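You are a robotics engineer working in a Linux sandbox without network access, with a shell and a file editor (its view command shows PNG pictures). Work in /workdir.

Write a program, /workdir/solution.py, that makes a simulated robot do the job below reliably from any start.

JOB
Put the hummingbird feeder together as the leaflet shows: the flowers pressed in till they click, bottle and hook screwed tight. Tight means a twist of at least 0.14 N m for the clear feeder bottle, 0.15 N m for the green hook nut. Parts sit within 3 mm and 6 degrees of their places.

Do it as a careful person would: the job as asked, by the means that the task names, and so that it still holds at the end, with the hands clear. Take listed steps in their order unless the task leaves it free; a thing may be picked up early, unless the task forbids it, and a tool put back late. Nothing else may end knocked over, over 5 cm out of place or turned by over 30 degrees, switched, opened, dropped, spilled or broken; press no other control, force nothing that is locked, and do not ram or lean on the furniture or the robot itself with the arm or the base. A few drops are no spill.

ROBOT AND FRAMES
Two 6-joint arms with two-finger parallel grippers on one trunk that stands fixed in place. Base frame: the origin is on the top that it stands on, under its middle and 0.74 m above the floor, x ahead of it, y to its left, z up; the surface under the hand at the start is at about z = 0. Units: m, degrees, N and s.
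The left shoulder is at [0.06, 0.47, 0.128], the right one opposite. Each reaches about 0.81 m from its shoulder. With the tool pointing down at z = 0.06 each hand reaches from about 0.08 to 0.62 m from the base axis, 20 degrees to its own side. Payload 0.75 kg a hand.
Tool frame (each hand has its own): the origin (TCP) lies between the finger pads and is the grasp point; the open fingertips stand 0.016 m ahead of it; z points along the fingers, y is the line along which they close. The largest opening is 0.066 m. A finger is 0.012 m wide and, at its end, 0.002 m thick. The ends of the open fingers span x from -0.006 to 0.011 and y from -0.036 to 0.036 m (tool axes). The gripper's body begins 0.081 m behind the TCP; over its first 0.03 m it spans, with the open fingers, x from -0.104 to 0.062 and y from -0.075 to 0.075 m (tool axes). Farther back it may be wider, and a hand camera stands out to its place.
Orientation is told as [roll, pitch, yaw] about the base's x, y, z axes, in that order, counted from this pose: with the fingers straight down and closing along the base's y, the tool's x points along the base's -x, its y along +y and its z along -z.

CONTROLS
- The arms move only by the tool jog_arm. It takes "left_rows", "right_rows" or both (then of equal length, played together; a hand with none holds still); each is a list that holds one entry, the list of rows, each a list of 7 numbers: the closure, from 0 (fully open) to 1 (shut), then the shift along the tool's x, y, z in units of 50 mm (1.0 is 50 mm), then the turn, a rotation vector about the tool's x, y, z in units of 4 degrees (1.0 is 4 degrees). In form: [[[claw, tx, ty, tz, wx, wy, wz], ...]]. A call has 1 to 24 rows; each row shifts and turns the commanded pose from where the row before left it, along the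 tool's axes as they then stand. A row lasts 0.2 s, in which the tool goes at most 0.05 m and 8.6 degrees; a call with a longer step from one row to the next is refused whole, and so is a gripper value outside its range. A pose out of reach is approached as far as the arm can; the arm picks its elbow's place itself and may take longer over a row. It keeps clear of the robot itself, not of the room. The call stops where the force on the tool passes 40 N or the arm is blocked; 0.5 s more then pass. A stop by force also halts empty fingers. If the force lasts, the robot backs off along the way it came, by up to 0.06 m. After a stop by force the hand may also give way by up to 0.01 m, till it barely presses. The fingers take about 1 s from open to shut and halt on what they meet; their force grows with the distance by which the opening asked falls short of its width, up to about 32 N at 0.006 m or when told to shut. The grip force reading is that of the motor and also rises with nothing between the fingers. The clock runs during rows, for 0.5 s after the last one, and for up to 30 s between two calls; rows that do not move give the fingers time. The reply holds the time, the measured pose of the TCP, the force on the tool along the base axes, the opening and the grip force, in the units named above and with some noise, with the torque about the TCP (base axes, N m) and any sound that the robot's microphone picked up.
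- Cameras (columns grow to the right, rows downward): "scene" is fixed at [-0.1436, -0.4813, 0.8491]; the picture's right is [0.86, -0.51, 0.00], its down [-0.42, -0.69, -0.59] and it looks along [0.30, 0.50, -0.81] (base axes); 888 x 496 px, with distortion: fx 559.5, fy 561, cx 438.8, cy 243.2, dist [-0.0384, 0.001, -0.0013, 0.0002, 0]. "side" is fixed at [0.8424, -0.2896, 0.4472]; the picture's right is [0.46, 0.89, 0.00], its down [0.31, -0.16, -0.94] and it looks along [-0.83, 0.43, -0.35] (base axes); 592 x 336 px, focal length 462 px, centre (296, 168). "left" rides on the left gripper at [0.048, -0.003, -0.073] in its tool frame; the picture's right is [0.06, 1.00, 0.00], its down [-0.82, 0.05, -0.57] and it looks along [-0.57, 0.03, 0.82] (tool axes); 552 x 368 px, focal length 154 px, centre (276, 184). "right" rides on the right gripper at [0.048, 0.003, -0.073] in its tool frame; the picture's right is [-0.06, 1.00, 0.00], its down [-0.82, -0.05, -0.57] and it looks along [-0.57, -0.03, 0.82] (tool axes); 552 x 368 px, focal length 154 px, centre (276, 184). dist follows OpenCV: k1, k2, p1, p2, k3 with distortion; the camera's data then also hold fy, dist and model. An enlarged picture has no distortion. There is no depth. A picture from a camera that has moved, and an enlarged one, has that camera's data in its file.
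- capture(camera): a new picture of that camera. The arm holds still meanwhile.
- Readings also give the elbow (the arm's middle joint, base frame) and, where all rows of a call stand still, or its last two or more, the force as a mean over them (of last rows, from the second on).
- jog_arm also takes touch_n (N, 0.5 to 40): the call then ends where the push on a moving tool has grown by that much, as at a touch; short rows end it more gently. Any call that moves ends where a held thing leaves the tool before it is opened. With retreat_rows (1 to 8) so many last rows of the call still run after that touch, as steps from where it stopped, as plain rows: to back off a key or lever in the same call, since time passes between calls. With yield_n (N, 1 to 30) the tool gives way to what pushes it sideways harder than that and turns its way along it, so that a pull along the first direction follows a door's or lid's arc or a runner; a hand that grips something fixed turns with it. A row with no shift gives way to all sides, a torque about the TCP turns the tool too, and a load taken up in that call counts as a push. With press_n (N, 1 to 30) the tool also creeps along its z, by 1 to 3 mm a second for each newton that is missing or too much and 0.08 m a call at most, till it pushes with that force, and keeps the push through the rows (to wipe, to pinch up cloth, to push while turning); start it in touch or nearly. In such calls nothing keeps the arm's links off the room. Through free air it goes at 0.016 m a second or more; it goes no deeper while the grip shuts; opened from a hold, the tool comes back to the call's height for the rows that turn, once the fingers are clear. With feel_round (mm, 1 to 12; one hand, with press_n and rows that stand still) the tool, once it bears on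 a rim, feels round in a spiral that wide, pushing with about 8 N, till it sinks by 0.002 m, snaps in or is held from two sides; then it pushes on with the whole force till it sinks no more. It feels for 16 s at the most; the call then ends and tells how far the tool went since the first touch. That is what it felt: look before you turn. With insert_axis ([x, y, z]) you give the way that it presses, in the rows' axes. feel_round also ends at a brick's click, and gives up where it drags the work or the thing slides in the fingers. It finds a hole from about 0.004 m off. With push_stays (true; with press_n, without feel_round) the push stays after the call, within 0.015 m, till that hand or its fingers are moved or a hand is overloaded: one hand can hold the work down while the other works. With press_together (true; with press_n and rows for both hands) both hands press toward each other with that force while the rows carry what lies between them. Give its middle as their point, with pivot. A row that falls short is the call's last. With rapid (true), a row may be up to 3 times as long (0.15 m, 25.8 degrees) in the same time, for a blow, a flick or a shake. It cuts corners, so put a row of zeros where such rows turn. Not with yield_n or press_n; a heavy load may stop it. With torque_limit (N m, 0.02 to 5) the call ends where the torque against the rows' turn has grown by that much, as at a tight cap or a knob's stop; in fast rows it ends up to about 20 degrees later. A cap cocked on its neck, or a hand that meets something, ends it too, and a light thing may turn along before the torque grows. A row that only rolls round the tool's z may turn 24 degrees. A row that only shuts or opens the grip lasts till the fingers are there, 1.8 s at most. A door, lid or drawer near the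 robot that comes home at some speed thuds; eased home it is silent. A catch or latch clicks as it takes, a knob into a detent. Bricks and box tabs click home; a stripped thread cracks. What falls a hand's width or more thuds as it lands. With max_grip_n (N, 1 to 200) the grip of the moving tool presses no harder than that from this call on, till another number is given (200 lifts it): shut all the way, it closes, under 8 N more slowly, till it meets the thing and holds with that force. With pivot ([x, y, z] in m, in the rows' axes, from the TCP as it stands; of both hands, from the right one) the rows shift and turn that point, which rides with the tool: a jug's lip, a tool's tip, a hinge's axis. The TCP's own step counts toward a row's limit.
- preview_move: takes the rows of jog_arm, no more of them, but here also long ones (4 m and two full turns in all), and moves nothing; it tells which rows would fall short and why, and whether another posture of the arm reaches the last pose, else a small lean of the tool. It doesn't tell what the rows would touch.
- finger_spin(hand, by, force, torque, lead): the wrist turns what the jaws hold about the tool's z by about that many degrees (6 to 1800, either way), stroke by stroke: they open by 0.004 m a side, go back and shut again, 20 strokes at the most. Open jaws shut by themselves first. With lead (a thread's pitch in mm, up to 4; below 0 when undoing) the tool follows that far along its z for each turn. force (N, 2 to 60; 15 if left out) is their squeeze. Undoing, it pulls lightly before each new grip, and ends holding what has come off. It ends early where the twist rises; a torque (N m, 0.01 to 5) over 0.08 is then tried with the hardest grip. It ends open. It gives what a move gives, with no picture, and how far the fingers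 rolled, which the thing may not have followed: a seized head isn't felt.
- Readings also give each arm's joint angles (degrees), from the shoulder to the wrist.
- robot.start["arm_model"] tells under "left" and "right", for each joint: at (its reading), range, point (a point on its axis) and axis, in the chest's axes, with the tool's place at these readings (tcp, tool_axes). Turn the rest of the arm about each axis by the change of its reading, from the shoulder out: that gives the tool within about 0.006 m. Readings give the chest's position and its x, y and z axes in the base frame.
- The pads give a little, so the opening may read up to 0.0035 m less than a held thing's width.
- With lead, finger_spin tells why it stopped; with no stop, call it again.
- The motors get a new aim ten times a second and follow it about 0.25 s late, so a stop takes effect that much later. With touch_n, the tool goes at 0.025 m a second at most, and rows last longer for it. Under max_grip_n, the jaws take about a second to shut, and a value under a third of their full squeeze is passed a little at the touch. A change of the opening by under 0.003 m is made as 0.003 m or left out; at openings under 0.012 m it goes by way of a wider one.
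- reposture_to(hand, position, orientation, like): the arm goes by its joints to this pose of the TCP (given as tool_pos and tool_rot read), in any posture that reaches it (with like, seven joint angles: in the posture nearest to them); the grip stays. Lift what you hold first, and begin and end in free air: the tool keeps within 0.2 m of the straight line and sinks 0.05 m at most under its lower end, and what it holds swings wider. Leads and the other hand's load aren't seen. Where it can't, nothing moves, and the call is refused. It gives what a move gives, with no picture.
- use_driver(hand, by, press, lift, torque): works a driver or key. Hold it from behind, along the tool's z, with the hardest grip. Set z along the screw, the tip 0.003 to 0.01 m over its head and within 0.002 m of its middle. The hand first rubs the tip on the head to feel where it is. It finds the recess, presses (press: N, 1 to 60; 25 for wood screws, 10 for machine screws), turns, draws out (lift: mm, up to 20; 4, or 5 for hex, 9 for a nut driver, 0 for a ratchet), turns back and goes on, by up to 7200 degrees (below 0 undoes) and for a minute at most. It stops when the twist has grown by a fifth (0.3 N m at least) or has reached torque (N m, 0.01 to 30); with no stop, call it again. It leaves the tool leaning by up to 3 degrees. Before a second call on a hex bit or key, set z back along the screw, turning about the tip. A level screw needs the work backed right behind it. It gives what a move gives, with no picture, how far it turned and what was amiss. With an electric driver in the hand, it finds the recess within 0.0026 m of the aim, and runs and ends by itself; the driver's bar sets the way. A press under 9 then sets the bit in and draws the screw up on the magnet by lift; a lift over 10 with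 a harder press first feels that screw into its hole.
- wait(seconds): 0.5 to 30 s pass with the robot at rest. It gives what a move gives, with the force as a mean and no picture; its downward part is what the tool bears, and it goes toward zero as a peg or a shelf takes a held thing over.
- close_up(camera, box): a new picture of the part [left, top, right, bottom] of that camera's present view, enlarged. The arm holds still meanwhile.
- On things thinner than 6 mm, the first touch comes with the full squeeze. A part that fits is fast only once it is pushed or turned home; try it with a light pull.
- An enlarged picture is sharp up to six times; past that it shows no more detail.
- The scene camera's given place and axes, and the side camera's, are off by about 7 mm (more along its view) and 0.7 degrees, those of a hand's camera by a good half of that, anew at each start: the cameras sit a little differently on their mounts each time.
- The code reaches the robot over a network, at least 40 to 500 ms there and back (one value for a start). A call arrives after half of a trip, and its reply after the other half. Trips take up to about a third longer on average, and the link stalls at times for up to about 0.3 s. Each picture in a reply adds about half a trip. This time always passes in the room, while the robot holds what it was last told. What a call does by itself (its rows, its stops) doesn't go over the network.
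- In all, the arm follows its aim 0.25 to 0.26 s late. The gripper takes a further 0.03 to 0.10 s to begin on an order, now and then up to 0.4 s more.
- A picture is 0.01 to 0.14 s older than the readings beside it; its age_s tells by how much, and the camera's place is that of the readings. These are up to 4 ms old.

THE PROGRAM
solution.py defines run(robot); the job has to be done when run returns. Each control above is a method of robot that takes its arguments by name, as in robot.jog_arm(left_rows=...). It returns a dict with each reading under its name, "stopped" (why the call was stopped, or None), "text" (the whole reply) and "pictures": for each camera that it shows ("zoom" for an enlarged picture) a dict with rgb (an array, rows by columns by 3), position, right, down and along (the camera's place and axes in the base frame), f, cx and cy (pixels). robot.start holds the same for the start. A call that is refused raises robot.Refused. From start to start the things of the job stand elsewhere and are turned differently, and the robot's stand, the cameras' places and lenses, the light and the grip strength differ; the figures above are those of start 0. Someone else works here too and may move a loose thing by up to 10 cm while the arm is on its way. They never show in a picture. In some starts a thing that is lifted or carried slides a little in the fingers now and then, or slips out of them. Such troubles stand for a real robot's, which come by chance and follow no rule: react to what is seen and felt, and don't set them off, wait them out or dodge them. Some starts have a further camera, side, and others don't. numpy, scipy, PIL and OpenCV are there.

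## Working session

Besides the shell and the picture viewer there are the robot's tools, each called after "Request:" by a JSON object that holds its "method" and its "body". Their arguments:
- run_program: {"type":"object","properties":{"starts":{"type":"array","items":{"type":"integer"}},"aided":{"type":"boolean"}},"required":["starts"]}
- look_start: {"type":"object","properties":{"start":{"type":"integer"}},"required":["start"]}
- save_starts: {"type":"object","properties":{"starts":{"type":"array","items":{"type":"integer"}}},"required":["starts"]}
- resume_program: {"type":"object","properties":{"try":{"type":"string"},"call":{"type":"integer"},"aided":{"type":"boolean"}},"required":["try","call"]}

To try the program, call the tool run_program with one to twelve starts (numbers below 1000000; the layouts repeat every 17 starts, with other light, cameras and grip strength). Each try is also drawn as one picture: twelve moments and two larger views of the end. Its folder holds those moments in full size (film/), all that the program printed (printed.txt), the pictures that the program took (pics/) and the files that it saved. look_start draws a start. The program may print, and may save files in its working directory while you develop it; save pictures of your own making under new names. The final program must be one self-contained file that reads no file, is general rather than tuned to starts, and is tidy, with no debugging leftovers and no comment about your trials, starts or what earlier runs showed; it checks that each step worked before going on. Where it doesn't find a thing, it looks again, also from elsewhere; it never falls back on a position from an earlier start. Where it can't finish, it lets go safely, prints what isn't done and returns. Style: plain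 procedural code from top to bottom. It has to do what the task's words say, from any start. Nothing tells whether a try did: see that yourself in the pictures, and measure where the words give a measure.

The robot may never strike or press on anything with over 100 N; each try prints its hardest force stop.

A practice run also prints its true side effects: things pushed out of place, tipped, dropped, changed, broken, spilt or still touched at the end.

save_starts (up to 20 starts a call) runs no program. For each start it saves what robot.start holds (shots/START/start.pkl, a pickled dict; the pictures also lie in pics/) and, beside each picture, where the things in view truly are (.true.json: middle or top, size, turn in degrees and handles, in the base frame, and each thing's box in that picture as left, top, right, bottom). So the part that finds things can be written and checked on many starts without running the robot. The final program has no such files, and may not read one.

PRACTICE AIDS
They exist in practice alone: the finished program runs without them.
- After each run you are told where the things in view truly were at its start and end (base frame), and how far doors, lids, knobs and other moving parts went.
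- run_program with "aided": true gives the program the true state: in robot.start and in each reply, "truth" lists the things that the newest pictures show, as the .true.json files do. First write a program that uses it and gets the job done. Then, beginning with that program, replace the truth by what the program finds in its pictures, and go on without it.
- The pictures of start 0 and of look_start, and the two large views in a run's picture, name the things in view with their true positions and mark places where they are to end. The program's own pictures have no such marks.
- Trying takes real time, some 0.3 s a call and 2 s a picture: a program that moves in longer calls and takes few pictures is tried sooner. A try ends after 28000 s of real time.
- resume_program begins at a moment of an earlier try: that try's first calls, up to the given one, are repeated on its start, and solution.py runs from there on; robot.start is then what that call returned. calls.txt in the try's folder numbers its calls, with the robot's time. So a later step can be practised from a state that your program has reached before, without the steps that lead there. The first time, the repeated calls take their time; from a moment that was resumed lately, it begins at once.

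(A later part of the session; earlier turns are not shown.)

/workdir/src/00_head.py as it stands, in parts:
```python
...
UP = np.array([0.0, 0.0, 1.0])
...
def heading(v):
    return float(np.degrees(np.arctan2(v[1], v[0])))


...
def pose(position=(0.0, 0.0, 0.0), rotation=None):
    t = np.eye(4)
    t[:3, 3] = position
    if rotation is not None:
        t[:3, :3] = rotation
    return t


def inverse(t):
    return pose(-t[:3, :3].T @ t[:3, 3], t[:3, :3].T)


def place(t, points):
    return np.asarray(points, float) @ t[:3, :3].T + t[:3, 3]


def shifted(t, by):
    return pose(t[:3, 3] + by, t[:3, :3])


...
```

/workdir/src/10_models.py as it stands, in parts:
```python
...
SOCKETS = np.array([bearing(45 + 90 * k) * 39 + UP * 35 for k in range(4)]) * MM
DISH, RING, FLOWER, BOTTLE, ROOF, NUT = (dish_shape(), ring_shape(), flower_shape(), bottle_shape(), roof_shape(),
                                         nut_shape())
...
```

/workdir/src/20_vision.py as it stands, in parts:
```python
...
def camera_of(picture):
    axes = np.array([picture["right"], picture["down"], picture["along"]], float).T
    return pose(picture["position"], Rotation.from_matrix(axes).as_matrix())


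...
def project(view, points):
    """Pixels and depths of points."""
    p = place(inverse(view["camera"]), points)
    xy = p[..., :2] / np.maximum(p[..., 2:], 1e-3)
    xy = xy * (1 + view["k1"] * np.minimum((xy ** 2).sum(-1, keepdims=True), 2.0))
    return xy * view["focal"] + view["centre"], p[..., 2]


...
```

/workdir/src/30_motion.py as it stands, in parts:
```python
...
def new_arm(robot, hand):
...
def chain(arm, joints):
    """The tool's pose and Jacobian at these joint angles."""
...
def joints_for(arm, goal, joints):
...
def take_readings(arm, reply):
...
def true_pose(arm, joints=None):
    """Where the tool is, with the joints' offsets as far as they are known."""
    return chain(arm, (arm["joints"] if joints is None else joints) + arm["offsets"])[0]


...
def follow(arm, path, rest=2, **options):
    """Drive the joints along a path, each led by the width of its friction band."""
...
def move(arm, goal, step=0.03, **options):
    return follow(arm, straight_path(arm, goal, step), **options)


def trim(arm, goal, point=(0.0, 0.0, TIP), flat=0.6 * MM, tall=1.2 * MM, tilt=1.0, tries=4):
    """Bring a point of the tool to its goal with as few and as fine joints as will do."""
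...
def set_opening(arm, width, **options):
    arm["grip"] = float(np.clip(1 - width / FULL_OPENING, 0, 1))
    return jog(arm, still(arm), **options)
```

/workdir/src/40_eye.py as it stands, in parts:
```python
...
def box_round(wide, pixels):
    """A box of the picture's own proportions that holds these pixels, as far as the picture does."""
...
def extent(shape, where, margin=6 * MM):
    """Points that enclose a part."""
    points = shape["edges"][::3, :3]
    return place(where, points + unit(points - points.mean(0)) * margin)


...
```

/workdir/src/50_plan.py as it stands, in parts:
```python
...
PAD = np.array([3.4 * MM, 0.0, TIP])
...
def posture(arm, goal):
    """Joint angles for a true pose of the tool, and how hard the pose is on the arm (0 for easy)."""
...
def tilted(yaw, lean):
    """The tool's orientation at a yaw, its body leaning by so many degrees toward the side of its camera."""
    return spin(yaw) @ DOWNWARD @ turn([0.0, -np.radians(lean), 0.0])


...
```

```bash
cd /workdir && cat src/60_find.py src/70_steps.py tools/debug.py tools/show.py tools/dev.py tools/build.sh
```

```text
# ---------------------------------------------------------------- finding, taking and lining up parts

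GOOD_FIT = {"dish": 0.5, "ring": 0.45, "flower": 0.5, "bottle": 0.4, "roof": 0.55, "nut": 0.5}
SWEEP = [(0.2, 0.0), (0.15, -0.2), (0.15, 0.2), (0.3, -0.1), (0.3, 0.1)]


def nearest_arm(cell, point):
    return min(cell["arms"].values(), key=lambda arm: size(arm["points"][1, :2] - point[:2]))


def taken(cell, shape, point):
    """Whether this place belongs to another part of the same colour, or to the robot."""
    others = {"roof": [("dish", 0.08)], "flower": [("dish", 0.062)], "nut": [("ring", 0.09), ("dish", 0.09)],
              "dish": [("roof", 0.05)]}.get(shape["name"], [])
    return size(point[:2]) < 0.06 or any(size(cell["at"][name][:2, 3] - point[:2]) < radius
                                         for name, radius in others if name in cell["at"])


def sightings(cell, shape, pictures):
    """Places where the fixed cameras' pictures seem to show a part, the likeliest first."""
    found = []
    for picture in pictures:
        view = view_of(picture, camera_of(picture), balance_of(picture))
        for score, point in likely_places(shape, view, (0.15, 0.0), 0.42, shape["rest"], 8 if shape is FLOWER else 4):
            if score > 0.35 and not taken(cell, shape, point):
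                share = fit_afresh(shape, pose(point), view, (0.02, 0.02, 0.01, 1, 1, 20))[1]
                found.append((score + share, point))
    return [point for merit, point in sorted(found, key=lambda entry: -entry[0])]


def fixed_pictures(cell):
    return [cell["robot"].capture(camera=name)["pictures"][name]
            for name in ("scene", "side") if name in cell["robot"].start["pictures"]]


def surroundings(cell, arm, shape, where):
    """The parts that may hide this one from the hand's camera."""
    return held_parts(arm) + (fitted_parts(cell, where) if shape is DISH else [])


def measure(cell, arm, shape, where, afresh=False):
    """Fit a standing part in a new close view. Returns its pose, or None if it is not there."""
    view = look(arm, extent(shape, where, 14 * MM if afresh else 8 * MM))
    others = surroundings(cell, arm, shape, where)
    found, share = fit(shape, where, view, (5, 2.5, 1.2, 1), slack_for(arm, shape, 0.01), others)
    if afresh or share < GOOD_FIT[shape["name"]] + 0.15:
        again = fit_afresh(shape, upright(where), view, slack_for(arm, shape, 0.02), others)
        found, share = max((found, share), again, key=lambda entry: entry[1])
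    if share < GOOD_FIT[shape["name"]] or abs(found[2, 3] - shape["rest"]) > 0.03:
        return None
    return level(arm, shape, found, shape["rest"])


def look_from_above(cell, arm, shape, point):
    """Search round a place with the hand's camera. Returns the part's pose or None."""
    middle = np.r_[point[:2], shape["rest"] + shape["solids"][:, 3].max()]
    distance = 0.07 if shape is BOTTLE else 0.16
    choices = [(0.1 * lean, pose(middle, tilted(yaw, lean)) @ pose((-0.01, 0, -distance)))
               for yaw in range(0, 360, 30) for lean in (0, 20, 40)]
    choices = [(cost + 20 * max(0.0, place(tool, (-0.1, 0, -0.12))[0] - 0.3), tool) for cost, tool in choices]
    travel(cell, arm, choices[easiest(arm, choices, arm["width"], obstacles(cell))][1], floor=cell["floor"])
    places = likely_places(shape, look(arm), point, 0.135, shape["rest"], 8 if shape is FLOWER else 3)
    places = [(score - size(at[:2] - point[:2]), at) for score, at in places if score > 0.3 and not taken(cell, shape, at)]
    for _, at in sorted(places, key=lambda entry: -entry[0])[:3]:
        where = measure(cell, arm, shape, pose(at), afresh=True)
        if where is not None:
            return where
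    return None


def find(cell, arm, shape):
    """Find a standing part: where it was last seen, then where the fixed cameras show it, then all over the top."""
    name = shape["name"]
    for stage in range(3):
        if stage == 0:
            points = [cell["at"][name][:3, 3]] if name in cell["at"] else []
        elif stage == 1:
            park(cell, arm)
            points = sightings(cell, shape, fixed_pictures(cell))[:3]
        else:
            points = [np.array(point) for point in SWEEP]
        for point in points:
            if size(point[:2] - arm["points"][1, :2]) < 0.66:
                where = look_from_above(cell, arm, shape, point)
                if where is not None:
                    cell["at"][name] = where
                    return where
    raise Trouble(f"the {name} was not found")


def follow_part(cell, arm, shape):
    """Measure a standing part again."""
    where = measure(cell, arm, shape, cell["at"][shape["name"]])
    if where is None:
        raise Trouble(f"the {shape['name']} is no longer where it stood")
    cell["at"][shape["name"]] = where
    return where


def measure_held(arm, view, slack=HELD_SLACK):
    """Fit the held part in a view. Returns whether it is there."""
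    shape, hold = arm["held"]
    tool = view["camera"] @ inverse(arm["mount"])
    where, share = fit(shape, tool @ hold, view, (3, 1.5, 1), slack)
    if share < GOOD_FIT[shape["name"]] + 0.15:
        wide = (0.01, 0.01, 0.01, 10.0, 10.0, 15.0)
        again = fit(shape, tool @ hold, view, (12, 6, 3), wide, by_colour=True)[0]
        where, share = max((where, share), fit(shape, again, view, (3, 1.5, 1), wide), key=lambda entry: entry[1])
    if share >= GOOD_FIT[shape["name"]]:
        arm["held"] = (shape, inverse(tool) @ where)
    return share >= GOOD_FIT[shape["name"]]


def take(cell, arm, shape, hold, opening, width, squeeze, above):
    """Grip a standing part with the tool at hold in the part's frame, and lift it; above is the height that clears it."""
    name = shape["name"]
    set_opening(arm, opening)
    travel(cell, arm, shifted(upright(cell["at"][name]) @ hold, UP * (above + 0.025)), (name,), cell["floor"])
    for height in (above + 0.004, 0.004, 0.0, 0.0):
        where = follow_part(cell, arm, shape)
        goal = shifted(upright(where) @ hold, UP * height)
        off = place(goal, PAD) - place(true_pose(arm), PAD)
        if height == 0.0 and size(off) < 1.0 * MM:
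            break
        if size(off) > 3 * MM:
            move(arm, goal, step=0.012)
        trim(arm, goal, PAD, tries=1 if height else 3)
    set_opening(arm, 0.0, max_grip_n=squeeze)
    jog(arm, still(arm, 2))
    if abs(arm["width"] - width) > 4 * MM:
        set_opening(arm, opening)
        move(arm, shifted(true_pose(arm), UP * (above + 0.02)), step=0.012)
        raise Trouble(f"the fingers did not close on the {name}")
    arm["held"] = (shape, inverse(true_pose(arm)) @ upright(cell["at"][name]))
    move(arm, shifted(true_pose(arm), UP * 0.025), step=0.006)
    if not measure_held(arm, look(arm, extent(*held_parts(arm)[0]))):
        raise Trouble(f"the {name} did not come up with the hand")
    return cell["at"].pop(name)


def line_up(cell, arm, seat, heights, point, tolerance):
    """Bring the held part over its seat (in the dish's frame), lower and lower; point is the part's leading point."""
    shape = arm["held"][0]
    for height in heights + heights[-1:] * 3:
        goal = shifted(cell["at"]["dish"] @ seat, UP * height) @ inverse(arm["held"][1])
        lead = place(arm["held"][1], point)
        if size(place(goal, lead) - place(true_pose(arm), lead)) > 3 * MM:
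            move(arm, goal, step=0.012)
        trim(arm, goal, lead, flat=tolerance * 0.7, tries=1 if height > heights[-1] else 3)
        off = check_both(cell, arm, seat, point)
        if height == heights[-1] and size(off[:2]) < tolerance:
            break
    return off


def check_both(cell, arm, seat, point):
    """Fit the held part and the dish in one view. Returns how far the part's leading point is from its seat."""
    dish = cell["at"]["dish"]
    view = look(arm, np.vstack([extent(DISH, dish), extent(*held_parts(arm)[0])]))
    if not measure_held(arm, view):
        raise Trouble(f"the {arm['held'][0]['name']} is no longer in the hand")
    others = surroundings(cell, arm, DISH, dish)
    found, share = fit(DISH, dish, view, (5, 2.5, 1.2, 1), slack_for(arm, DISH, 0.01), others)
    if share < GOOD_FIT["dish"] + 0.15:
        again, more = fit_afresh(DISH, upright(dish), view, slack_for(arm, DISH, 0.02), others)
        if more > share:
            found, share = again @ pose(rotation=spin(90 * round((yaw_of(dish) - yaw_of(again)) / 90))), more
    if share < GOOD_FIT["dish"]:
        raise Trouble("the dish is no longer where it stood")
    cell["at"]["dish"] = level(arm, DISH, found, 0.0)
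    return place(held_parts(arm)[0][1], point) - place(cell["at"]["dish"] @ seat, point)


def carry_over(cell, arm, seats, opening, rise):
    """Carry the held part to the easiest of these (cost, seat) choices, and stop that far above it. Returns the seat."""
    dish = upright(cell["at"]["dish"])
    choices = [(cost, dish @ seat @ inverse(arm["held"][1])) for cost, seat in seats]
    k = easiest(arm, choices, opening, obstacles(cell), rise)
    travel(cell, arm, within_reach(arm, shifted(choices[k][1], UP * rise)), floor=cell["floor"])
    return seats[k][1]


def let_go(arm, opening, rise):
    set_opening(arm, opening, max_grip_n=200)
    arm["held"] = None
    move(arm, within_reach(arm, shifted(true_pose(arm), UP * rise)), step=0.012)


def down_in_tool(arm):
    return [float(x) for x in -true_pose(arm)[2, :3]]

# ---------------------------------------------------------------- the leaflet's steps

def put_ring(cell):
    arm = nearest_arm(cell, cell["at"]["ring"][:3, 3])
    dish = upright(find(cell, arm, DISH))
    ring = upright(find(cell, arm, RING))
    holds = [pose(bearing(a) * 0.079 + UP * 1.0 * MM, tilted(a + side, 0)) @ pose(-PAD)
             for a in range(15, 360, 30) for side in (90, -90)]
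    quarters = [pose(UP * 6 * MM, spin(90 * k)) for k in range(4)]
    hold = holds[easiest(arm, [(0.0, ring @ hold) for hold in holds], 0.016, obstacles(cell, ("ring",)), 0.05)]
    take(cell, arm, RING, hold, 0.016, 0.006, 200, 0.016)
    seat = carry_over(cell, arm, [(0.0, seat) for seat in quarters], 0.014, 0.06)
    check_both(cell, arm, seat, (0, 0, 0))
    line_up(cell, arm, seat, [0.04, 0.024, 0.010, 0.003], (0, 0, 0), 1.0 * MM)
    jog(arm, still(arm, 3), press_n=2, insert_axis=down_in_tool(arm))
    check_both(cell, arm, seat, (0, 0, 0))
    let_go(arm, 0.014, 0.06)
    cell["fitted"].append((RING, seat))
    park(cell, arm)


def put_flower(cell, arm, socket):
    flower = upright(find(cell, arm, FLOWER))
    holds = [(0.12 * abs(lean), pose(UP * (9.3 + 5 * np.sin(np.radians(abs(lean)))) * MM, tilted(a, lean)) @ pose(-PAD))
             for a in range(18, 360, 36) for lean in (0, 10, -10, 20, -20)]
    hold = holds[easiest(arm, [(cost, flower @ hold) for cost, hold in holds], 0.04, obstacles(cell, ("flower",)), 0.03)][1]
    cell["at"]["flower"] = take(cell, arm, FLOWER, hold, 0.04, 0.026, 200, 0.009)
    seats = [(0.0, pose(socket - UP * 8 * MM, spin(a))) for a in range(0, 360, 15)]
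    seat = carry_over(cell, arm, seats, 0.036, 0.04)
    check_both(cell, arm, seat, (0, 0, 0))
    line_up(cell, arm, seat, [0.022, 0.011], (0, 0, 0), 0.6 * MM)
    arm["heard"] = ""
    jog(arm, still(arm, 3), press_n=4, insert_axis=down_in_tool(arm))
    check_both(cell, arm, seat, (0, 0, 0))
    jog(arm, still(arm, 5), press_n=25, insert_axis=down_in_tool(arm), feel_round=3)
    check_both(cell, arm, seat, (0, 0, 0))
    let_go(arm, 0.036, 0.04)
    cell["fitted"].append((FLOWER, seat))


def set_up(robot):
    cell = {"robot": robot, "arms": {hand: new_arm(robot, hand) for hand in HANDS}, "at": {}, "fitted": [], "floor": 0.19}
    for arm in sorted(cell["arms"].values(), key=lambda arm: -arm["read"][1, 3] * np.sign(arm["points"][1, 1])):
        move(arm, within_reach(arm, shifted(true_pose(arm), UP * max(0.0, 0.29 - arm["read"][2, 3]))), rest=0)
        park(cell, arm)
        find_mount(arm)
        arm["balance"] = balance_of(robot.capture(camera=arm["hand"])["pictures"][arm["hand"]])
    pictures = fixed_pictures(cell)
    for shape in (DISH, RING, ROOF, FLOWER, NUT, BOTTLE):
        points = sightings(cell, shape, pictures)
        if points:
            cell["at"][shape["name"]] = pose(points[0])
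    return cell


def run(robot):
    cell = set_up(robot)
    put_ring(cell)
    arm = nearest_arm(cell, cell["at"]["flower"][:3, 3])
    find(cell, arm, DISH)
    cell["at"]["bottle"] = cell["at"].get("bottle", cell["at"]["flower"])
    find(cell, arm, BOTTLE)
    cell["floor"] = 0.075
    for socket in SOCKETS:
        put_flower(cell, arm, socket)


# ======== DEV WRAPPER (not part of the final program)
import pickle as _pk, traceback as _tb, re as _re, sys as _sys
np.set_printoptions(precision=1, suppress=True, linewidth=200)
_S = {'n': 0, 'call': 0, 'views': [], 'fits': [], 'truth': {}, 'log': [], 't': 0.0}
def _say(*a):
    _S['log'].append(f"[{_S['call']} {_S['t']:.0f}s] " + ' '.join(str(x) for x in a))
class _Robot:
    def __init__(s, r): s._r = r; s.start = r.start; s.Refused = r.Refused
    def __getattr__(s, k):
        f = getattr(s._r, k)
        def g(**kw):
            r = f(**kw); _S['call'] += 1; _S['t'] = r.get('clock', _S['t'])
            if r.get('truth'): _S['truth'] = r['truth']
            opts = {a: b for a, b in kw.items() if not a.endswith('_rows') and a not in ('camera', 'box', 'insert_axis')}
            txt = r.get('text', '')
            extra = [l for l in txt.split('\n') if not _re.match(r'\s*(clock|left|right|chest)[ _:]', l) and l.strip()]
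            if k not in ('capture', 'close_up') and (set(opts) - {'max_grip_n'} or r.get('stopped') or 'sound' in txt.lower() or 'heard' in txt.lower()):
                h = kw.get('hand') or ('left' if 'left_rows' in kw else 'right')
                _say('  CALL', k, opts, 'stopped:', r.get('stopped'), 'F', r.get(h + '_ft_force'), 'M', r.get(h + '_moment'), 'w', r.get(h + '_width'), '|', ' / '.join(extra)[:400])
            _S['last'] = r
            return r
        return g
_look, _fit, _level, _check, _trim, _find_mount, _run = look, fit, level, check_both, trim, find_mount, run
def look(arm, around=None):
    v = _look(arm, around); _S['n'] += 1; v['n'] = _S['n']
    _S['views'].append(dict(n=_S['n'], call=_S['call'], hand=arm['hand'], pic=_S['last']['pictures'].get('zoom') or _S['last']['pictures'][arm['hand']], camera=v['camera'], balance=arm['balance'],
        hidden=np.packbits(v['hidden'] > .5), mount=arm['mount'], width=arm['width'], truth=_S['last'].get('truth'), fits=[], by=_sys._getframe(1).f_code.co_name))
    return v
def fit(shape, where, view, reaches, slack, others=(), prior=None, by_colour=False):
    w, sh = _fit(shape, where, view, reaches, slack, others, prior, by_colour)
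    if 'n' in view and not by_colour:
        _S['views'][view['n'] - 1]['fits'].append((shape['name'], where, w, sh, [(s['name'], t) for s, t in others], slack))
        d = difference(where, w)
        _say(f"v{view['n']} fit {shape['name']} {sh:.2f} moved", d[:3] * 1e3, np.degrees(d[3:]), 'at', w[:3, 3] * 1e3, f'tilt {angle_between(w[:3,2],UP):.1f}')
    return w, sh
def check_both(cell, arm, seat, point):
    off = _check(cell, arm, seat, point); _say('   OFF', off * 1e3, f"rel tilt {angle_between(held_parts(arm)[0][1][:3,2], cell['at']['dish'][:3,2]):.1f}", 'offsets', np.degrees(arm['offsets'])); return off
def trim(arm, goal, point=(0.0, 0.0, TIP), **k):
    c = _S['call']; e0 = place(goal, point) - place(true_pose(arm), point); ok = _trim(arm, goal, point, **k)
    _say('   trim', ok, _S['call'] - c, e0 * 1e3, '->', (place(goal, point) - place(true_pose(arm), point)) * 1e3); return ok
def find_mount(arm):
    ok = _find_mount(arm); _say('mount', arm['hand'], ok, difference(arm['given_mount'], arm['mount'])[:3] * 1e3); return ok
def _named(name):
    f = globals()[name]
    def g(*a, **k):
        _say('==', name, *[x['name'] if 'name' in x else x.get('hand', '') for x in a if isinstance(x, dict)])
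        try: return f(*a, **k)
        except Trouble as e: _say('!! TROUBLE in', name, e); raise
    globals()[name] = g
for _n in list(globals()):
    if _n.startswith('put_') or _n in ('find', 'take', 'carry_over', 'let_go', 'look_from_above'): _named(_n)
def run(robot):
    try: _run(_Robot(robot))
    except Exception: _say(_tb.format_exc()); print(_tb.format_exc()[-600:])
    finally:
        open('log.txt', 'w').write('\n'.join(_S['log']) + '\n'); _pk.dump(_S['views'], open('views.pkl', 'wb'))
        print('calls', _S['call'], 'views', _S['n'], 'clock', _S['t'])
        for l in _S['log']:
            if '!!' in l: print(l[:150])
# usage: show.py rundir cols view numbers...   -> pics/a.png with fit overlays
exec(open('/workdir/tools/dev.py').read())
V=pickle.load(open(sys.argv[1]+'/views.pkl','rb')); ims=[]
for n in sys.argv[3:]:
    e=V[int(n.rstrip('r'))-1]; v=view_of(e['pic'],e['camera'],e['balance']); v['hidden']=np.unpackbits(e['hidden']).reshape(v['hidden'].shape).astype(np.float32)
    img=cv2.resize(e['pic']['rgb'],None,fx=1.5,fy=1.5,interpolation=cv2.INTER_CUBIC); best={}
    for f in e['fits']:
        if f[0] not in best or f[3]>best[f[0]][3]: best[f[0]]=f
    if not n.endswith('r'):
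        for f in best.values(): draw(SHAPES[f[0]],f[2],v,img,others=[(SHAPES[a],b) for a,b in f[4]])
    cv2.putText(img,f"v{n} c{e['call']} "+' '.join(f'{f[0]} {f[3]:.2f}' for f in best.values()),(5,22),0,.7,(255,255,0),2); ims.append(img)
c=int(sys.argv[2]); sheet(ims,'/workdir/pics/a.png',c,min(828,1800//c))
import pickle,json,glob,sys,os
for _f in sorted(glob.glob('/workdir/src/[0-9]*.py')): exec(compile(open(_f).read(),_f,'exec'))
np.set_printoptions(precision=2,suppress=True,linewidth=200)
def draw(shape,where,view,img=None,col=(255,255,255),others=(),k=1.5):
    if img is None: img=cv2.resize(np.clip(view['rgb'],0,255).astype(np.uint8),None,fx=k,fy=k,interpolation=cv2.INTER_CUBIC)
    e=outline(shape,where,view,others); px=project(view,place(where,e['points']))[0]
    for q,sd,kd in zip(px,e['side'],e['kind']): cv2.circle(img,(int((q[0]+.5)*k),int((q[1]+.5)*k)),1,(0,255,255) if sd else (0,0,255) if kd else col,-1)
    return img
def sheet(ims,path,cols=3,w=600):
    ims=[cv2.resize(i,(w,int(w*2/3))) if abs(i.shape[1]/i.shape[0]-1.5)<.02 else np.vstack([cv2.resize(i,(w,int(w*i.shape[0]/i.shape[1]))),np.zeros((int(w*2/3)-int(w*i.shape[0]/i.shape[1]),w,3),np.uint8)]) for i in ims]
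    while len(ims)%cols: ims.append(ims[0]*0)
    cv2.imwrite(path,np.vstack([np.hstack(ims[i:i+cols]) for i in range(0,len(ims),cols)])[...,::-1])
SH={'dish':DISH,'ring':RING,'flower':FLOWER,'bottle':BOTTLE,'roof':ROOF,'nut':NUT}
def kind_of(name):
    for k in ('dish','ring','flower','bottle','roof','nut'):
        if k in name and 'board' not in name and 'leaflet' not in name: return k
def truth_of(s):
    T=[]
    for f in sorted(glob.glob(f'/workdir/shots/{s}/pics/*.true.json')):
        j=json.load(open(f))
        for t in (j if isinstance(j,list) else j.get('things',j)):
            if not any(t['name']==u['name'] and size(np.array(t['centre'])-u['centre'])<.005 for u in T): T.append(t)
    return T
#!/bin/bash
# usage: tools/build.sh [extra files...]  (src/*.py + extras -> solution.py)
cd /workdir; cat src/[0-9]*.py "$@" > solution.py; python3 -m py_compile solution.py && echo built $(wc -l < solution.py)
```

View /workdir/start0/pics/000_scene.png

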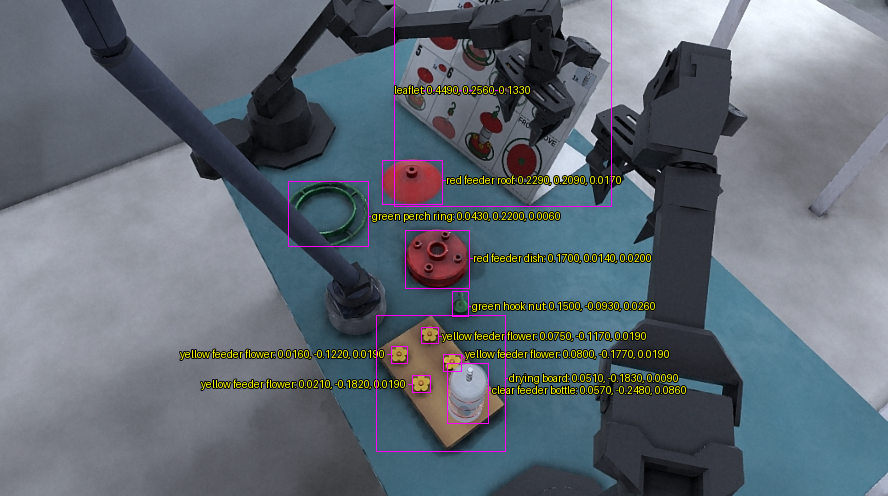

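```bash
cd /workdir && grep -n -E "==|OFF|CALL|trim|!!" runs/008_start0/log.txt | cut -c1-260 | sed -n 1,140p
```

```text
3:[10 10s] == put_ring 
4:[10 10s] == find  left dish
5:[10 10s] == look_from_above  left dish
8:[13 19s] == find  left ring
9:[13 19s] == look_from_above  left ring
12:[16 25s] == take  left ring
14:[21 37s]    trim False 1 [1.4 0.3 0.5] -> [ 0.  -0.3  1.3]
16:[23 39s]    trim True 0 [-0.   0.1 -0.1] -> [-0.   0.1 -0.1]
18:[28 46s]    trim False 3 [ 0.4 -1.7 -0.1] -> [-0.6  1.4 -3.1]
20:[32 52s]    trim True 2 [-0.2 -1.   0.6] -> [-0.3 -0.3  0.8]
23:[36 57s] == carry_over  left
26:[39 65s]    OFF [ 0.2 -0.9 56.1] rel tilt 0.2 offsets [ 0.   0.3 -0.4 -0.9  1.5 -0. ]
27:[41 70s]    trim False 1 [-0.9 -0.2  0. ] -> [-0.8 -0.4  0.4]
30:[42 70s]    OFF [-0.1 -0.1 39.3] rel tilt 0.3 offsets [ 0.   0.3 -0.4 -0.8  1.4 -0. ]
31:[44 74s]    trim True 1 [-0.5 -1.   0.5] -> [0.6 0.  0.7]
34:[45 74s]    OFF [-1.4 -0.1 23.7] rel tilt 0.0 offsets [ 0.   0.3 -0.4 -0.9  1.4 -0. ]
35:[46 76s]    trim True 0 [ 0.6 -0.2  0.2] -> [ 0.6 -0.2  0.2]
38:[47 76s]    OFF [-1.2  0.4 10. ] rel tilt 0.2 offsets [ 0.   0.3 -0.4 -0.9  1.4 -0. ]
39:[48 79s]    trim True 0 [ 0.1  0.1 -0. ] -> [ 0.1  0.1 -0. ]
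42:[49 79s]    OFF [-0.9 -0.2  2.8] rel tilt 0.5 offsets [ 0.   0.3 -0.4 -0.9  1.4 -0. ]
43:[50 81s]   CALL jog_arm {'press_n': 2} stopped: None F [-0.8, -0.6, 0.9] M [0.07, 0.01, 0.0] w 0.0052 | 
46:[51 81s]    OFF [-1.1 -0.2 -0.5] rel tilt 0.2 offsets [ 0.   0.3 -0.4 -0.9  1.4 -0. ]
47:[51 81s] == let_go left
48:[54 92s] == find  right dish
49:[54 92s] == look_from_above  right dish
52:[57 96s] == find  right bottle
53:[57 96s] == look_from_above  right bottle
56:[60 101s] == put_flower  right
57:[60 101s] == find  right flower
58:[60 101s] == look_from_above  right flower
61:[63 105s] == take  right flower
63:[68 115s]    trim True 1 [ 0.3 -0.1 -1.4] -> [-0.1  0.1 -0.6]
65:[70 117s]    trim True 0 [ 0.3 -0.4  0.2] -> [ 0.3 -0.4  0.2]
67:[74 123s]    trim True 2 [ 0.3 -0.6 -0.4] -> [ 0.2 -0.1 -1. ]
69:[75 123s]    trim True 0 [ 0.1 -0.1 -1.1] -> [ 0.1 -0.1 -1.1]
71:[79 129s] == carry_over  right
74:[81 134s]    OFF [-1.7 -2.  37. ] rel tilt 1.1 offsets [ 0.  -0.1 -1.1  3.5  2.2 -0. ]
75:[83 138s]    trim False 1 [ 2.5 -0.3  0.8] -> [ 2.1 -0.2  1. ]
78:[84 138s]    OFF [-2.5  0.4 20.7] rel tilt 0.7 offsets [ 0.  -0.1 -1.1  3.6  2.2 -0. ]
79:[86 142s]    trim True 1 [ 1.6 -0.1 -0.3] -> [0.3 0.  1. ]
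82:[87 142s]    OFF [-1.1 -0.3 10.4] rel tilt 0.4 offsets [ 0.  -0.1 -1.1  3.6  2.2 -0. ]
83:[90 148s]    trim False 3 [1.1 0.3 0.6] -> [-0.8  0.1  0.5]
86:[91 148s]    OFF [ 0.3 -0.2 10.5] rel tilt 0.1 offsets [ 0.  -0.1 -1.1  3.6  2.2 -0. ]
87:[92 150s]   CALL jog_arm {'press_n': 4} stopped: None F [0.7, 3.5, 3.7] M [-0.12, 0.04, -0.01] w 0.0252 | 
90:[93 150s]    OFF [0.  0.6 9.6] rel tilt 0.2 offsets [ 0.  -0.1 -1.1  3.6  2.2 -0. ]
91:[94 155s]   CALL jog_arm {'press_n': 25, 'feel_round': 3} stopped: stopped in row 5 (right hand): it sank and bears again, or is held from two sides; the commanded pose is now the measured one F [0.2, 2.2, 4.3] M [-0.26, 0.03, 0.0] w 0.0252 | the right tool
94:[95 155s]    OFF [-1.1 -0.   2.7] rel tilt 1.7 offsets [ 0.  -0.1 -1.1  3.6  2.2  0. ]
95:[95 155s] == let_go right
96:[97 159s] == put_flower  right
97:[97 159s] == find  right flower
98:[97 159s] == look_from_above  right flower
101:[100 162s] == take  right flower
103:[105 173s]    trim False 1 [ 1.   0.4 -0.1] -> [-1.2 -0.5  0.5]
105:[107 175s]    trim True 0 [0.2 0.1 0.7] -> [0.2 0.1 0.7]
107:[112 183s]    trim True 3 [-0.3 -1.9 -0.1] -> [-0.2 -0.3  0.4]
110:[117 189s] == carry_over  right
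113:[119 194s]    OFF [ 1.4  0.1 38.8] rel tilt 0.7 offsets [ 0.  -0.3 -0.8  3.5  2.   0. ]
114:[121 199s]    trim False 1 [ 1.3 -1.6 -1.9] -> [ 0.6 -1.  -0.1]
117:[122 199s]    OFF [-1.1  1.2 22.5] rel tilt 0.6 offsets [ 0.  -0.3 -0.8  3.7  1.9 -0. ]
118:[126 206s]    trim False 3 [ 0.6 -0.3  0.5] -> [1.  0.9 0.5]
121:[127 206s]    OFF [-1.3 -0.9 10.7] rel tilt 0.8 offsets [ 0.  -0.3 -0.8  3.7  1.9 -0. ]
122:[129 210s]    trim True 2 [1.3 0.9 0.3] -> [-0.2  0.  -0.9]
125:[130 210s]    OFF [-0.1  0.1 11.7] rel tilt 0.5 offsets [ 0.  -0.3 -0.8  3.7  1.9 -0. ]
126:[131 212s]   CALL jog_arm {'press_n': 4} stopped: None F [0.9, 3.3, 3.2] M [-0.12, 0.04, 0.0] w 0.0252 | 
129:[132 212s]    OFF [ 0.4  2.5 10.5] rel tilt 0.2 offsets [ 0.  -0.3 -0.8  3.7  1.9 -0. ]
130:[133 222s]   CALL jog_arm {'press_n': 25, 'feel_round': 3} stopped: stopped in row 5 (right hand): it sank and bears again, or is held from two sides; the commanded pose is now the measured one F [0.6, 2.3, 6.4] M [-0.22, 0.09, 0.04] w 0.0252 | the right t
134:[134 222s]    OFF [-5.4  1.3  3. ] rel tilt 1.8 offsets [ 0.  -0.4 -0.7  3.6  2.  -0.9]
135:[134 222s] == let_go right
136:[136 227s] == put_flower  right
137:[136 227s] == find  right flower
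138:[136 227s] == look_from_above  right flower
141:[139 230s] == take  right flower
143:[144 241s]    trim False 1 [0.6 0.1 0.3] -> [0.2 0.6 1.4]
145:[147 245s]    trim False 1 [0.7 0.2 0. ] -> [0.4 0.2 1.3]
147:[151 250s]    trim False 3 [ 0.7  0.2 -2.5] -> [ 0.5 -0.4  0.4]
150:[156 256s] == carry_over  right
153:[158 260s]    OFF [ 0.3 -1.6 37.1] rel tilt 1.1 offsets [ 0.  -0.4 -0.4  3.3  2.1 -0.4]
154:[160 264s]    trim False 1 [1.  1.1 0.3] -> [-0.7 -0.7  0.1]
157:[161 264s]    OFF [ 0.2  0.7 21.9] rel tilt 0.4 offsets [ 0.  -0.5 -0.4  3.3  2.2 -0.4]
158:[165 271s]    trim False 3 [-1.3 -2.6 -1.8] -> [-0.2  1.2  0.9]
161:[166 271s]    OFF [-0.1 -0.8 11.4] rel tilt 0.9 offsets [ 0.  -0.5 -0.3  3.4  2.2 -0.4]
162:[167 274s]    trim True 1 [ 0.1  0.8 -0.4] -> [ 0.1  0.1 -1. ]
165:[168 274s]    OFF [ 0.2 -0.3 12.4] rel tilt 0.4 offsets [ 0.  -0.5 -0.3  3.4  2.3 -0.5]
166:[169 276s]   CALL jog_arm {'press_n': 4} stopped: None F [1.7, 2.7, -0.8] M [-0.06, 0.01, 0.02] w 0.0252 | 
169:[170 276s]    OFF [ 0.9  1.9 10.9] rel tilt 0.8 offsets [ 0.  -0.5 -0.3  3.4  2.3 -0.5]
170:[171 281s]   CALL jog_arm {'press_n': 25, 'feel_round': 3} stopped: stopped in row 5 (right hand): it sank and bears again, or is held from two sides; the commanded pose is now the measured one F [0.7, 2.8, 5.2] M [-0.26, 0.11, 0.04] w 0.0252 | the right t
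174:[172 281s]    OFF [-0.3  0.5  3.2] rel tilt 2.5 offsets [ 0.  -0.5 -0.3  3.6  2.3  0.1]
175:[172 281s] == let_go right
176:[174 285s] == put_flower  right
177:[174 285s] == find  right flower
178:[174 285s] == look_from_above  right flower
181:[177 288s] == take  right flower
183:[181 297s]    trim True 0 [-0.1 -0.1  0.5] -> [-0.1 -0.1  0.5]
185:[183 299s]    trim True 0 [-0.4  0.  -0.6] -> [-0.4  0.  -0.6]
187:[186 303s]    trim True 1 [-0.6 -0.3 -0.1] -> [ 0.4 -0.1  0.1]
190:[191 309s] == carry_over  right
193:[193 313s]    OFF [ 2.6  1.8 37.4] rel tilt 1.9 offsets [ 0.  -0.6 -0.1  4.   2.8 -0.3]
194:[195 318s]    trim False 1 [ 1.4  0.  -1.7] -> [ 0.6 -0.2 -0.9]
197:[196 318s]    OFF [-1.2  0.8 23.8] rel tilt 1.3 offsets [ 0.  -0.6 -0.2  4.   2.7 -0.2]
198:[200 325s]    trim False 3 [0.5 0.7 0. ] -> [ 0.1 -0.7  0.8]
201:[201 325s]    OFF [-3.6 -1.8 10.6] rel tilt 0.9 offsets [ 0.  -0.6 -0.2  3.9  2.5 -0.1]
202:[205 332s]    trim False 3 [1.4 0.  0.7] -> [0.5 0.2 0.5]
205:[206 332s]    OFF [-2.8 -2.  10.5] rel tilt 0.6 offsets [ 0.  -0.6 -0.2  3.9  2.4  0.1]
206:[208 336s]    trim True 1 [ 0.1  0.4 -0.2] -> [-0.1  0.3 -0.2]
209:[209 336s]    OFF [ 0.1 -0.2 11.2] rel tilt 0.7 offsets [ 0.  -0.6 -0.3  3.8  2.4  0.2]
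210:[210 338s]   CALL jog_arm {'press_n': 4} stopped: None F [-0.2, -2.1, 7.9] M [-0.17, 0.08, 0.0] w 0.0252 | 
213:[211 338s]    OFF [-1.  -1.2 11. ] rel tilt 0.6 offsets [ 0.  -0.5 -0.3  3.8  2.3  0.2]
214:[212 356s]   CALL jog_arm {'press_n': 25, 'feel_round': 3} stopped: None F [-1.7, -6.6, 9.2] M [-0.05, -0.02, 0.04] w 0.0252 | the right tool went since the first touch: [-0.0006, 0.0024, -0.0001]
218:[213 356s]    OFF [-1.8 -2.7 10.6] rel tilt 0.3 offsets [ 0.  -0.5 -0.3  3.7  2.3  0.3]
219:[213 356s] == let_go right
```

```bash
cd /workdir && cat tools/calib.py; python3 -c "
import pickle
V=pickle.load(open('runs/008_start0/views.pkl','rb'))
for e in V: print(e['n'],e['call'],e['hand'],e['by'],round(e['pic']['f']),sorted({f[0] for f in e['fits']}),end=' | ')
"
```

```text
import pickle,sys
from PIL import Image
for f in ('src/00_head.py','src/20_vision.py','tools/models0.py'): exec(open(f).read())
np.set_printoptions(precision=2,suppress=True,linewidth=200)
s,LOG=pickle.load(open('runs/006_start0/log.pkl','rb'))
T={}
for t in s['truth']: T.setdefault(t['name'].split()[-1],[]).append(t)
name=sys.argv[1]; p=dict(P[name]); free=[k for k in p if k not in sys.argv[2:]]
items=[]
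for i,e in enumerate(LOG):
    if e['tag']!=name: continue
    v=view_of(e['zoom']); t=T[name][2 if name=='flower' and i<30 else 0]
    w=pose([t['centre'][0],t['centre'][1],max(0,t['foot_top_z'][0])],spin(t['yaw']))
    m=MAKE[name](p)
    if i<34: v['fingers']=cv2.dilate(cv2.morphologyEx(colour(v,'dark'),cv2.MORPH_OPEN,np.ones((15,15))),np.ones((7,7)))
    # crude start: best shift by colour overlap
    best=None
    pts=m['edges'][:,:3]
    for dx in np.arange(-.024,.025,.002):
        for dy in np.arange(-.024,.025,.002):
            px=project(v,place(shifted(w,[dx,dy,0]),pts))[0]; sc=sample(colour(v,m['colour']),px).mean()-1e-1*np.hypot(dx,dy)
            if best is None or sc>best[0]: best=(sc,dx,dy)
    w=shifted(w,[best[1],best[2],0])
    sl=(.02,.02,.01,3,3,20) if i<34 else (.02,.02,.01,.5,.5,20)
    if name in('flower','nut'):
        per=72 if name=='flower' else 360
        c=[fit(m,w@pose(rotation=spin(a)),v,[(.004,True),(.002,True),(.001,False)],sl) for a in np.arange(0,per,per/6)]
        w=max(c,key=lambda x:x[1])[0]
    else: w,sh=fit(m,w,v,[(.012,True),(.005,True),(.002,True)],sl)
    if name in('dish','ring'):
        w=max((w@pose(rotation=spin(a)) for a in np.arange(-45,45,1.5)),key=lambda x:edge_support(m,x,v))
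    w,sh=fit(m,w,v,[(.002,False),(.0012,False)],sl)
    items.append([i,v,w,sl,w.copy()])
for it in range(10):
    m=MAKE[name](p); n=len(free); H=np.zeros((n,n)); g=np.zeros(n); reach=.002 if it<4 else .001
    for item in items:
        i,v,w,sl,w0=item
        w,sh=fit(m,w,v,[(reach,False)],sl,prior=pose(w[:3,3],spin(yaw_of(w)))); item[2]=w
        pts,al,ac,side,idx=outline(m,w,v); px,nr,sc=edge_lines(v,w,pts,al,ac)
        gap,cl=nearest_edges(v,m,px,nr,side,reach*sc,False)
        Jp=np.stack([((project(v,place(nudge(w,e*1e-5),pts))[0]-px)*nr).sum(1) for e in np.eye(6)],1)/1e-5
        Jm=[]
        for k in free:
            q=dict(p);q[k]+=.01;e=MAKE[name](q)['edges'][idx]; Jm.append(((project(v,place(w,e[:,:3]+e[:,6:7]*ac))[0]-px)*nr).sum(1)/.01)
        Jm=np.array(Jm).T; sp=np.maximum(.35*reach*sc,.7); W=cl/(1+(gap/sp)**2)**2/sp**2*(1 if i<34 else 4)
        A=Jp.T@(Jp*W[:,None])+np.diag(1/np.r_[sl[:3],np.radians(sl[3:])]**2)*10; B=Jp.T@(Jm*W[:,None])
        H+=Jm.T@(Jm*W[:,None])-B.T@np.linalg.solve(A,B); g+=Jm.T@(gap*W)-B.T@np.linalg.solve(A,Jp.T@(gap*W))
        if it==9:
            t=T[name][2 if name=='flower' and i<30 else 0]
            print(i,'share %.2f'%sh,'pos',w[:3,3]*1000,'axis deg',np.degrees(w[:2,2]),'yaw %.1f'%yaw_of(w))
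    d=np.linalg.solve(H+np.eye(n)*1,g)
    for k,x in zip(free,d): p[k]+=1.3*x
print({k:round(float(x),2) for k,x in p.items()})
pickle.dump([(i,w) for i,v,w,_,_ in items],open(f'pics/fit_{name}.pkl','wb'))
ims=[draw(MAKE[name](p),w,v) for i,v,w,_,_ in (items[:2]+items[-2:])]
ims=[cv2.resize(x,(888,int(888*x.shape[0]/x.shape[1])),interpolation=cv2.INTER_AREA) for x in ims]
S=Image.new('RGB',(1776,1100))
for k,x in enumerate(ims): S.paste(Image.fromarray(x),((k%2)*888,(k//2)*592))
S.save('pics/a.png')
1 3 right find_mount 400 [] | 2 7 left find_mount 395 [] | 3 12 left look_from_above 154 [] | 4 13 left measure 558 ['dish'] | 5 15 left look_from_above 154 [] | 6 16 left measure 348 ['ring'] | 7 19 left measure 275 ['ring'] | 8 22 left measure 252 ['ring'] | 9 24 left measure 238 ['ring'] | 10 29 left measure 240 ['ring'] | 11 36 left take 235 ['ring'] | 12 39 left check_both 236 ['dish', 'ring'] | 13 42 left check_both 236 ['dish', 'ring'] | 14 45 left check_both 237 ['dish', 'ring'] | 15 47 left check_both 236 ['dish', 'ring'] | 16 49 left check_both 237 ['dish', 'ring'] | 17 51 left check_both 234 ['dish', 'ring'] | 18 56 right look_from_above 154 [] | 19 57 right measure 592 ['dish'] | 20 59 right look_from_above 154 [] | 21 60 right measure 735 ['bottle'] | 22 62 right look_from_above 154 [] | 23 63 right measure 917 ['flower'] | 24 66 right measure 927 ['flower'] | 25 69 right measure 917 ['flower'] | 26 71 right measure 898 ['flower'] | 27 75 right measure 875 ['flower'] | 28 79 right take 927 ['flower'] | 29 81 right check_both 301 ['dish', 'flower'] | 30 84 right check_both 301 ['dish', 'flower'] | 31 87 right check_both 301 ['dish', 'flower'] | 32 91 right check_both 300 ['dish', 'flower'] | 33 93 right check_both 300 ['dish', 'flower'] | 34 95 right check_both 300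 ['dish', 'flower'] | 35 99 right look_from_above 154 [] | 36 100 right measure 927 ['flower'] | 37 103 right measure 927 ['flower'] | 38 106 right measure 917 ['flower'] | 39 108 right measure 889 ['flower'] | 40 113 right measure 853 ['flower'] | 41 117 right take 927 ['flower'] | 42 119 right check_both 502 ['dish', 'flower'] | 43 122 right check_both 470 ['dish', 'flower'] | 44 127 right check_both 441 ['dish', 'flower'] | 45 130 right check_both 442 ['dish', 'flower'] | 46 132 right check_both 438 ['dish', 'flower'] | 47 134 right check_both 410 ['dish', 'flower'] | 48 138 right look_from_above 154 [] | 49 139 right measure 927 ['flower'] | 50 142 right measure 927 ['flower'] | 51 145 right measure 927 ['flower'] | 52 148 right measure 875 ['flower'] | 53 152 right measure 849 ['flower'] | 54 156 right take 927 ['flower'] | 55 158 right check_both 499 ['dish', 'flower'] | 56 161 right check_both 464 ['dish', 'flower'] | 57 166 right check_both 433 ['dish', 'flower'] | 58 168 right check_both 433 ['dish', 'flower'] | 59 170 right check_both 428 ['dish', 'flower'] | 60 172 right check_both 404 ['dish', 'flower'] | 61 176 right look_from_above 154 [] | 62 177 right measure 917 ['flower'] | 63 180 right measure 927 ['flower'] | 64 182 right measure 927 ['flower'] | 65 184 right measure 898 ['flower'] | 66 187 right measure 875 ['flower'] | 67 191 right take 927 ['flower'] | 68 193 right check_both 296 ['dish', 'flower'] | 69 196 right check_both 296 ['dish', 'flower'] | 70 201 right check_both 296 ['dish', 'flower'] | 71 206 right check_both 295 ['dish', 'flower'] | 72 209 right check_both 296 ['dish', 'flower'] | 73 211 right check_both 295 ['dish', 'flower'] | 74 213 right check_both 295 ['dish', 'flower'] | 
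```

```bash
cd /workdir && python3 tools/show.py runs/008_start0 2 28r 28 58r 60r
```

```text
(no output)
```

View /workdir/pics/a.png

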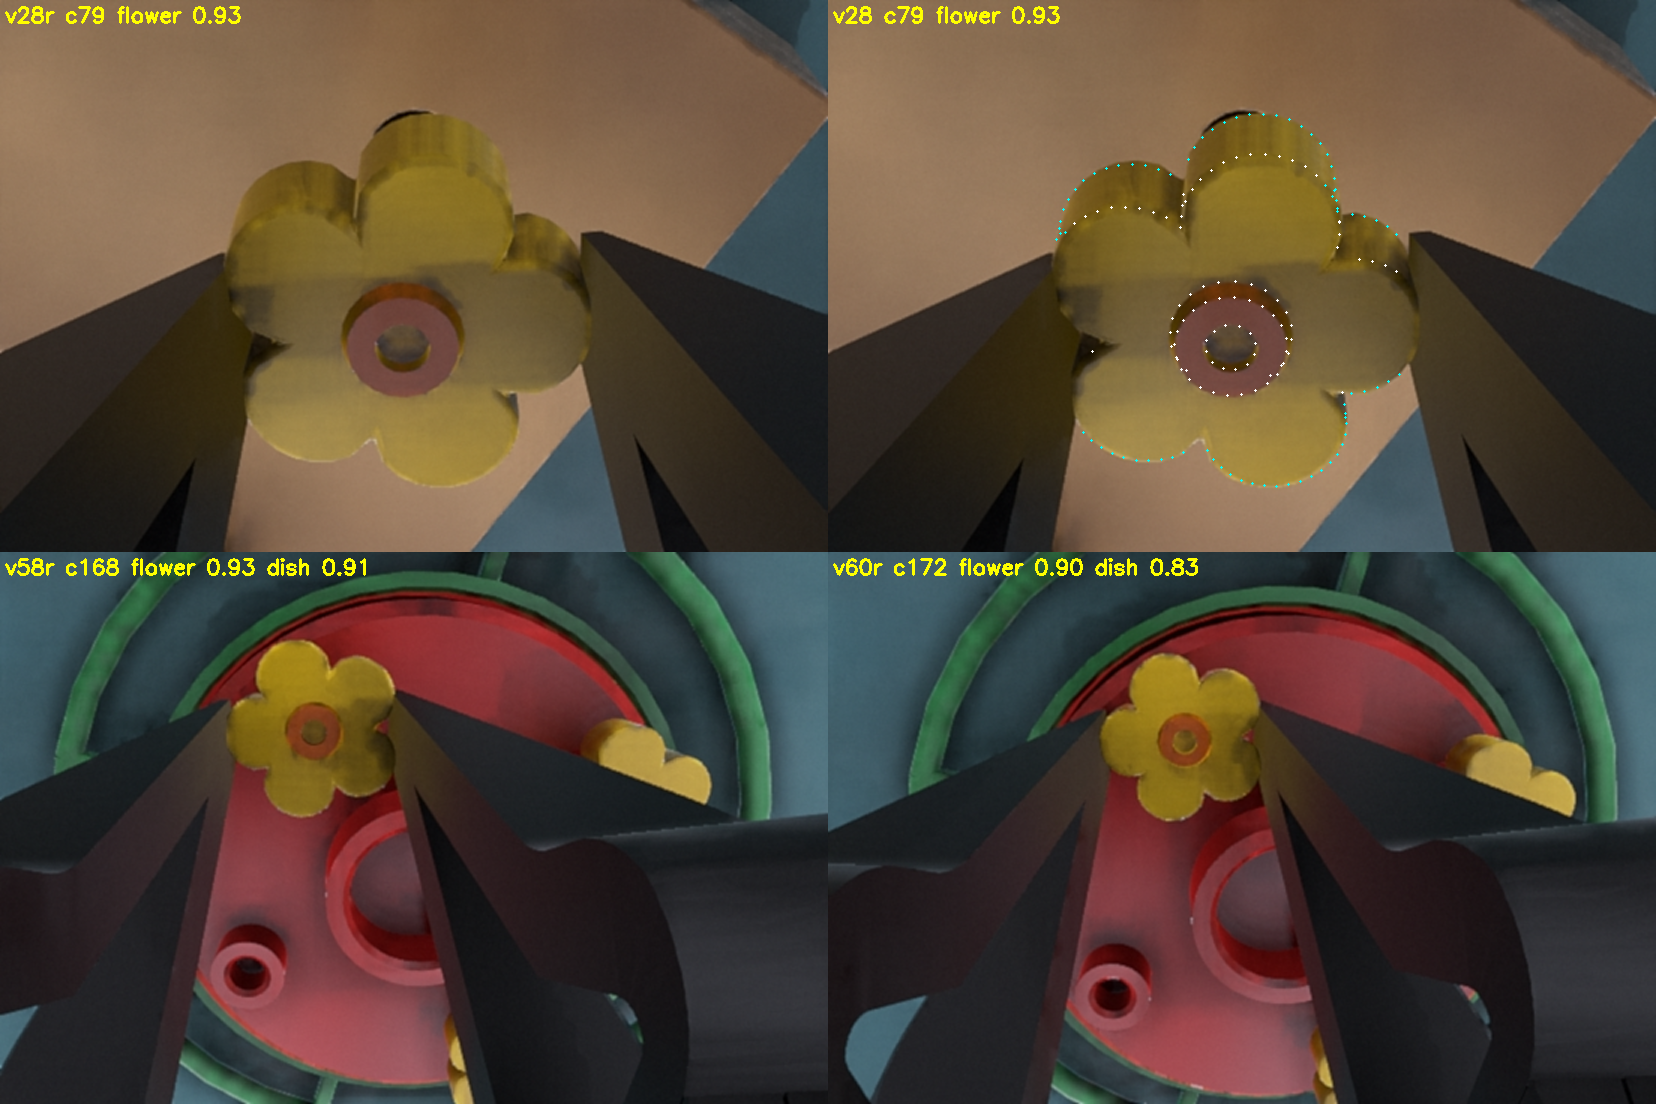

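```bash
cd /workdir && cat > /tmp/x2.py <<'EOF'

import pickle
np.set_printoptions(precision=2, suppress=True, linewidth=200)
class _R:
    def __init__(s, r, start): s._r = r; s.start = start
    def __getattr__(s, k): return getattr(s._r, k)
def run(robot):
    s0 = pickle.load(open('/workdir/shots/0/start.pkl', 'rb'))
    V = pickle.load(open('/workdir/runs/008_start0/views.pkl', 'rb'))
    r = _R(robot, s0)
    arm = new_arm(r, 'right'); take_readings(arm, robot.wait(seconds=0.5))
    arm['mount'] = V[-1]['mount']; arm['balance'] = V[-1]['balance']; arm['offsets'] = np.radians([0, -.5, -.3, 3.7, 2.3, .3]); arm['grip'] = 1 - .036 / .066
    dish = [f for f in V[-1]['fits'] if f[0] == 'dish'][-1][2]
    set_opening(arm, .066)
    out = []
    def shoot(tag):
        for what, pts in [('dish', extent(DISH, dish, .012))] + [(k, extent(FLOWER, dish @ pose(SOCKETS[k] - UP * .008), .006)) for k in range(4)]:
            px = project(arm['wide'], place(inverse(true_pose(arm) @ arm['mount']), pts))[0]
            p = robot.close_up(camera='right', box=box_round(arm['wide'], px))['pictures']['zoom']
            j = joints_for(arm, camera_of(p) @ inverse(arm['given_mount']), arm['joints'])
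            out.append(dict(tag=tag, what=what, pic=p, camera=true_pose(arm, j) @ arm['mount'], dish=dish, balance=arm['balance']))
    move(arm, shifted(true_pose(arm), UP * .03))
    c = dish[:3, 3] + UP * .035
    y0 = heading(c - arm['points'][1])
    for tag, (yaw, lean, d) in enumerate([(y0 + 180, 0, .06), (y0 + 90, 0, .06), (y0 + 180, 35, .06), (y0, -30, .075), (y0+130, 30, .06)]):
        g = pose(c, tilted(yaw, lean)) @ pose((0.025, 0, -d))
        print(tag, posture(arm, g)[1])
        move(arm, g); robot.wait(seconds=2); shoot(tag)
    pickle.dump(out, open('shots.pkl', 'wb'))
    g = pose(c + UP * .06, tilted(y0 + 90, 0)); move(arm, g); trim(arm, g)
    p0 = place(true_pose(arm), PAD); q0 = arm['joints']
    def show(t): print(t, (place(true_pose(arm), PAD) - p0) * 1e3, np.degrees(arm['joints'] - q0), np.degrees(arm['play']), arm['force'])
    for k in range(6): take_readings(arm, robot.wait(seconds=0.5)); show('wait')
    J = chain(arm, arm['joints'] + arm['offsets'])[1]; print('shoulder column', J[:3, 1])
    s = -np.sign(J[2, 1])
    for k in range(10):
        follow(arm, [arm['joints'] + np.radians([0, .25 * s, 0, 0, 0, 0])]); show('down')
    for k in range(3):
        follow(arm, [arm['joints'] - np.radians([0, .4 * s, 0, 0, 0, 0])]); show('up')
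    for k in range(3):
        follow(arm, [arm['joints'] + np.radians([0, .4 * s, 0, 0, 0, 0])]); show('down')
EOF
tools/build.sh /tmp/x2.py; tail -3 runs/008_start0/calls.txt
```

```text
built 1113
213 356.6 s close_up
214 358.4 s jog_arm
215 360.8 s jog_arm
```

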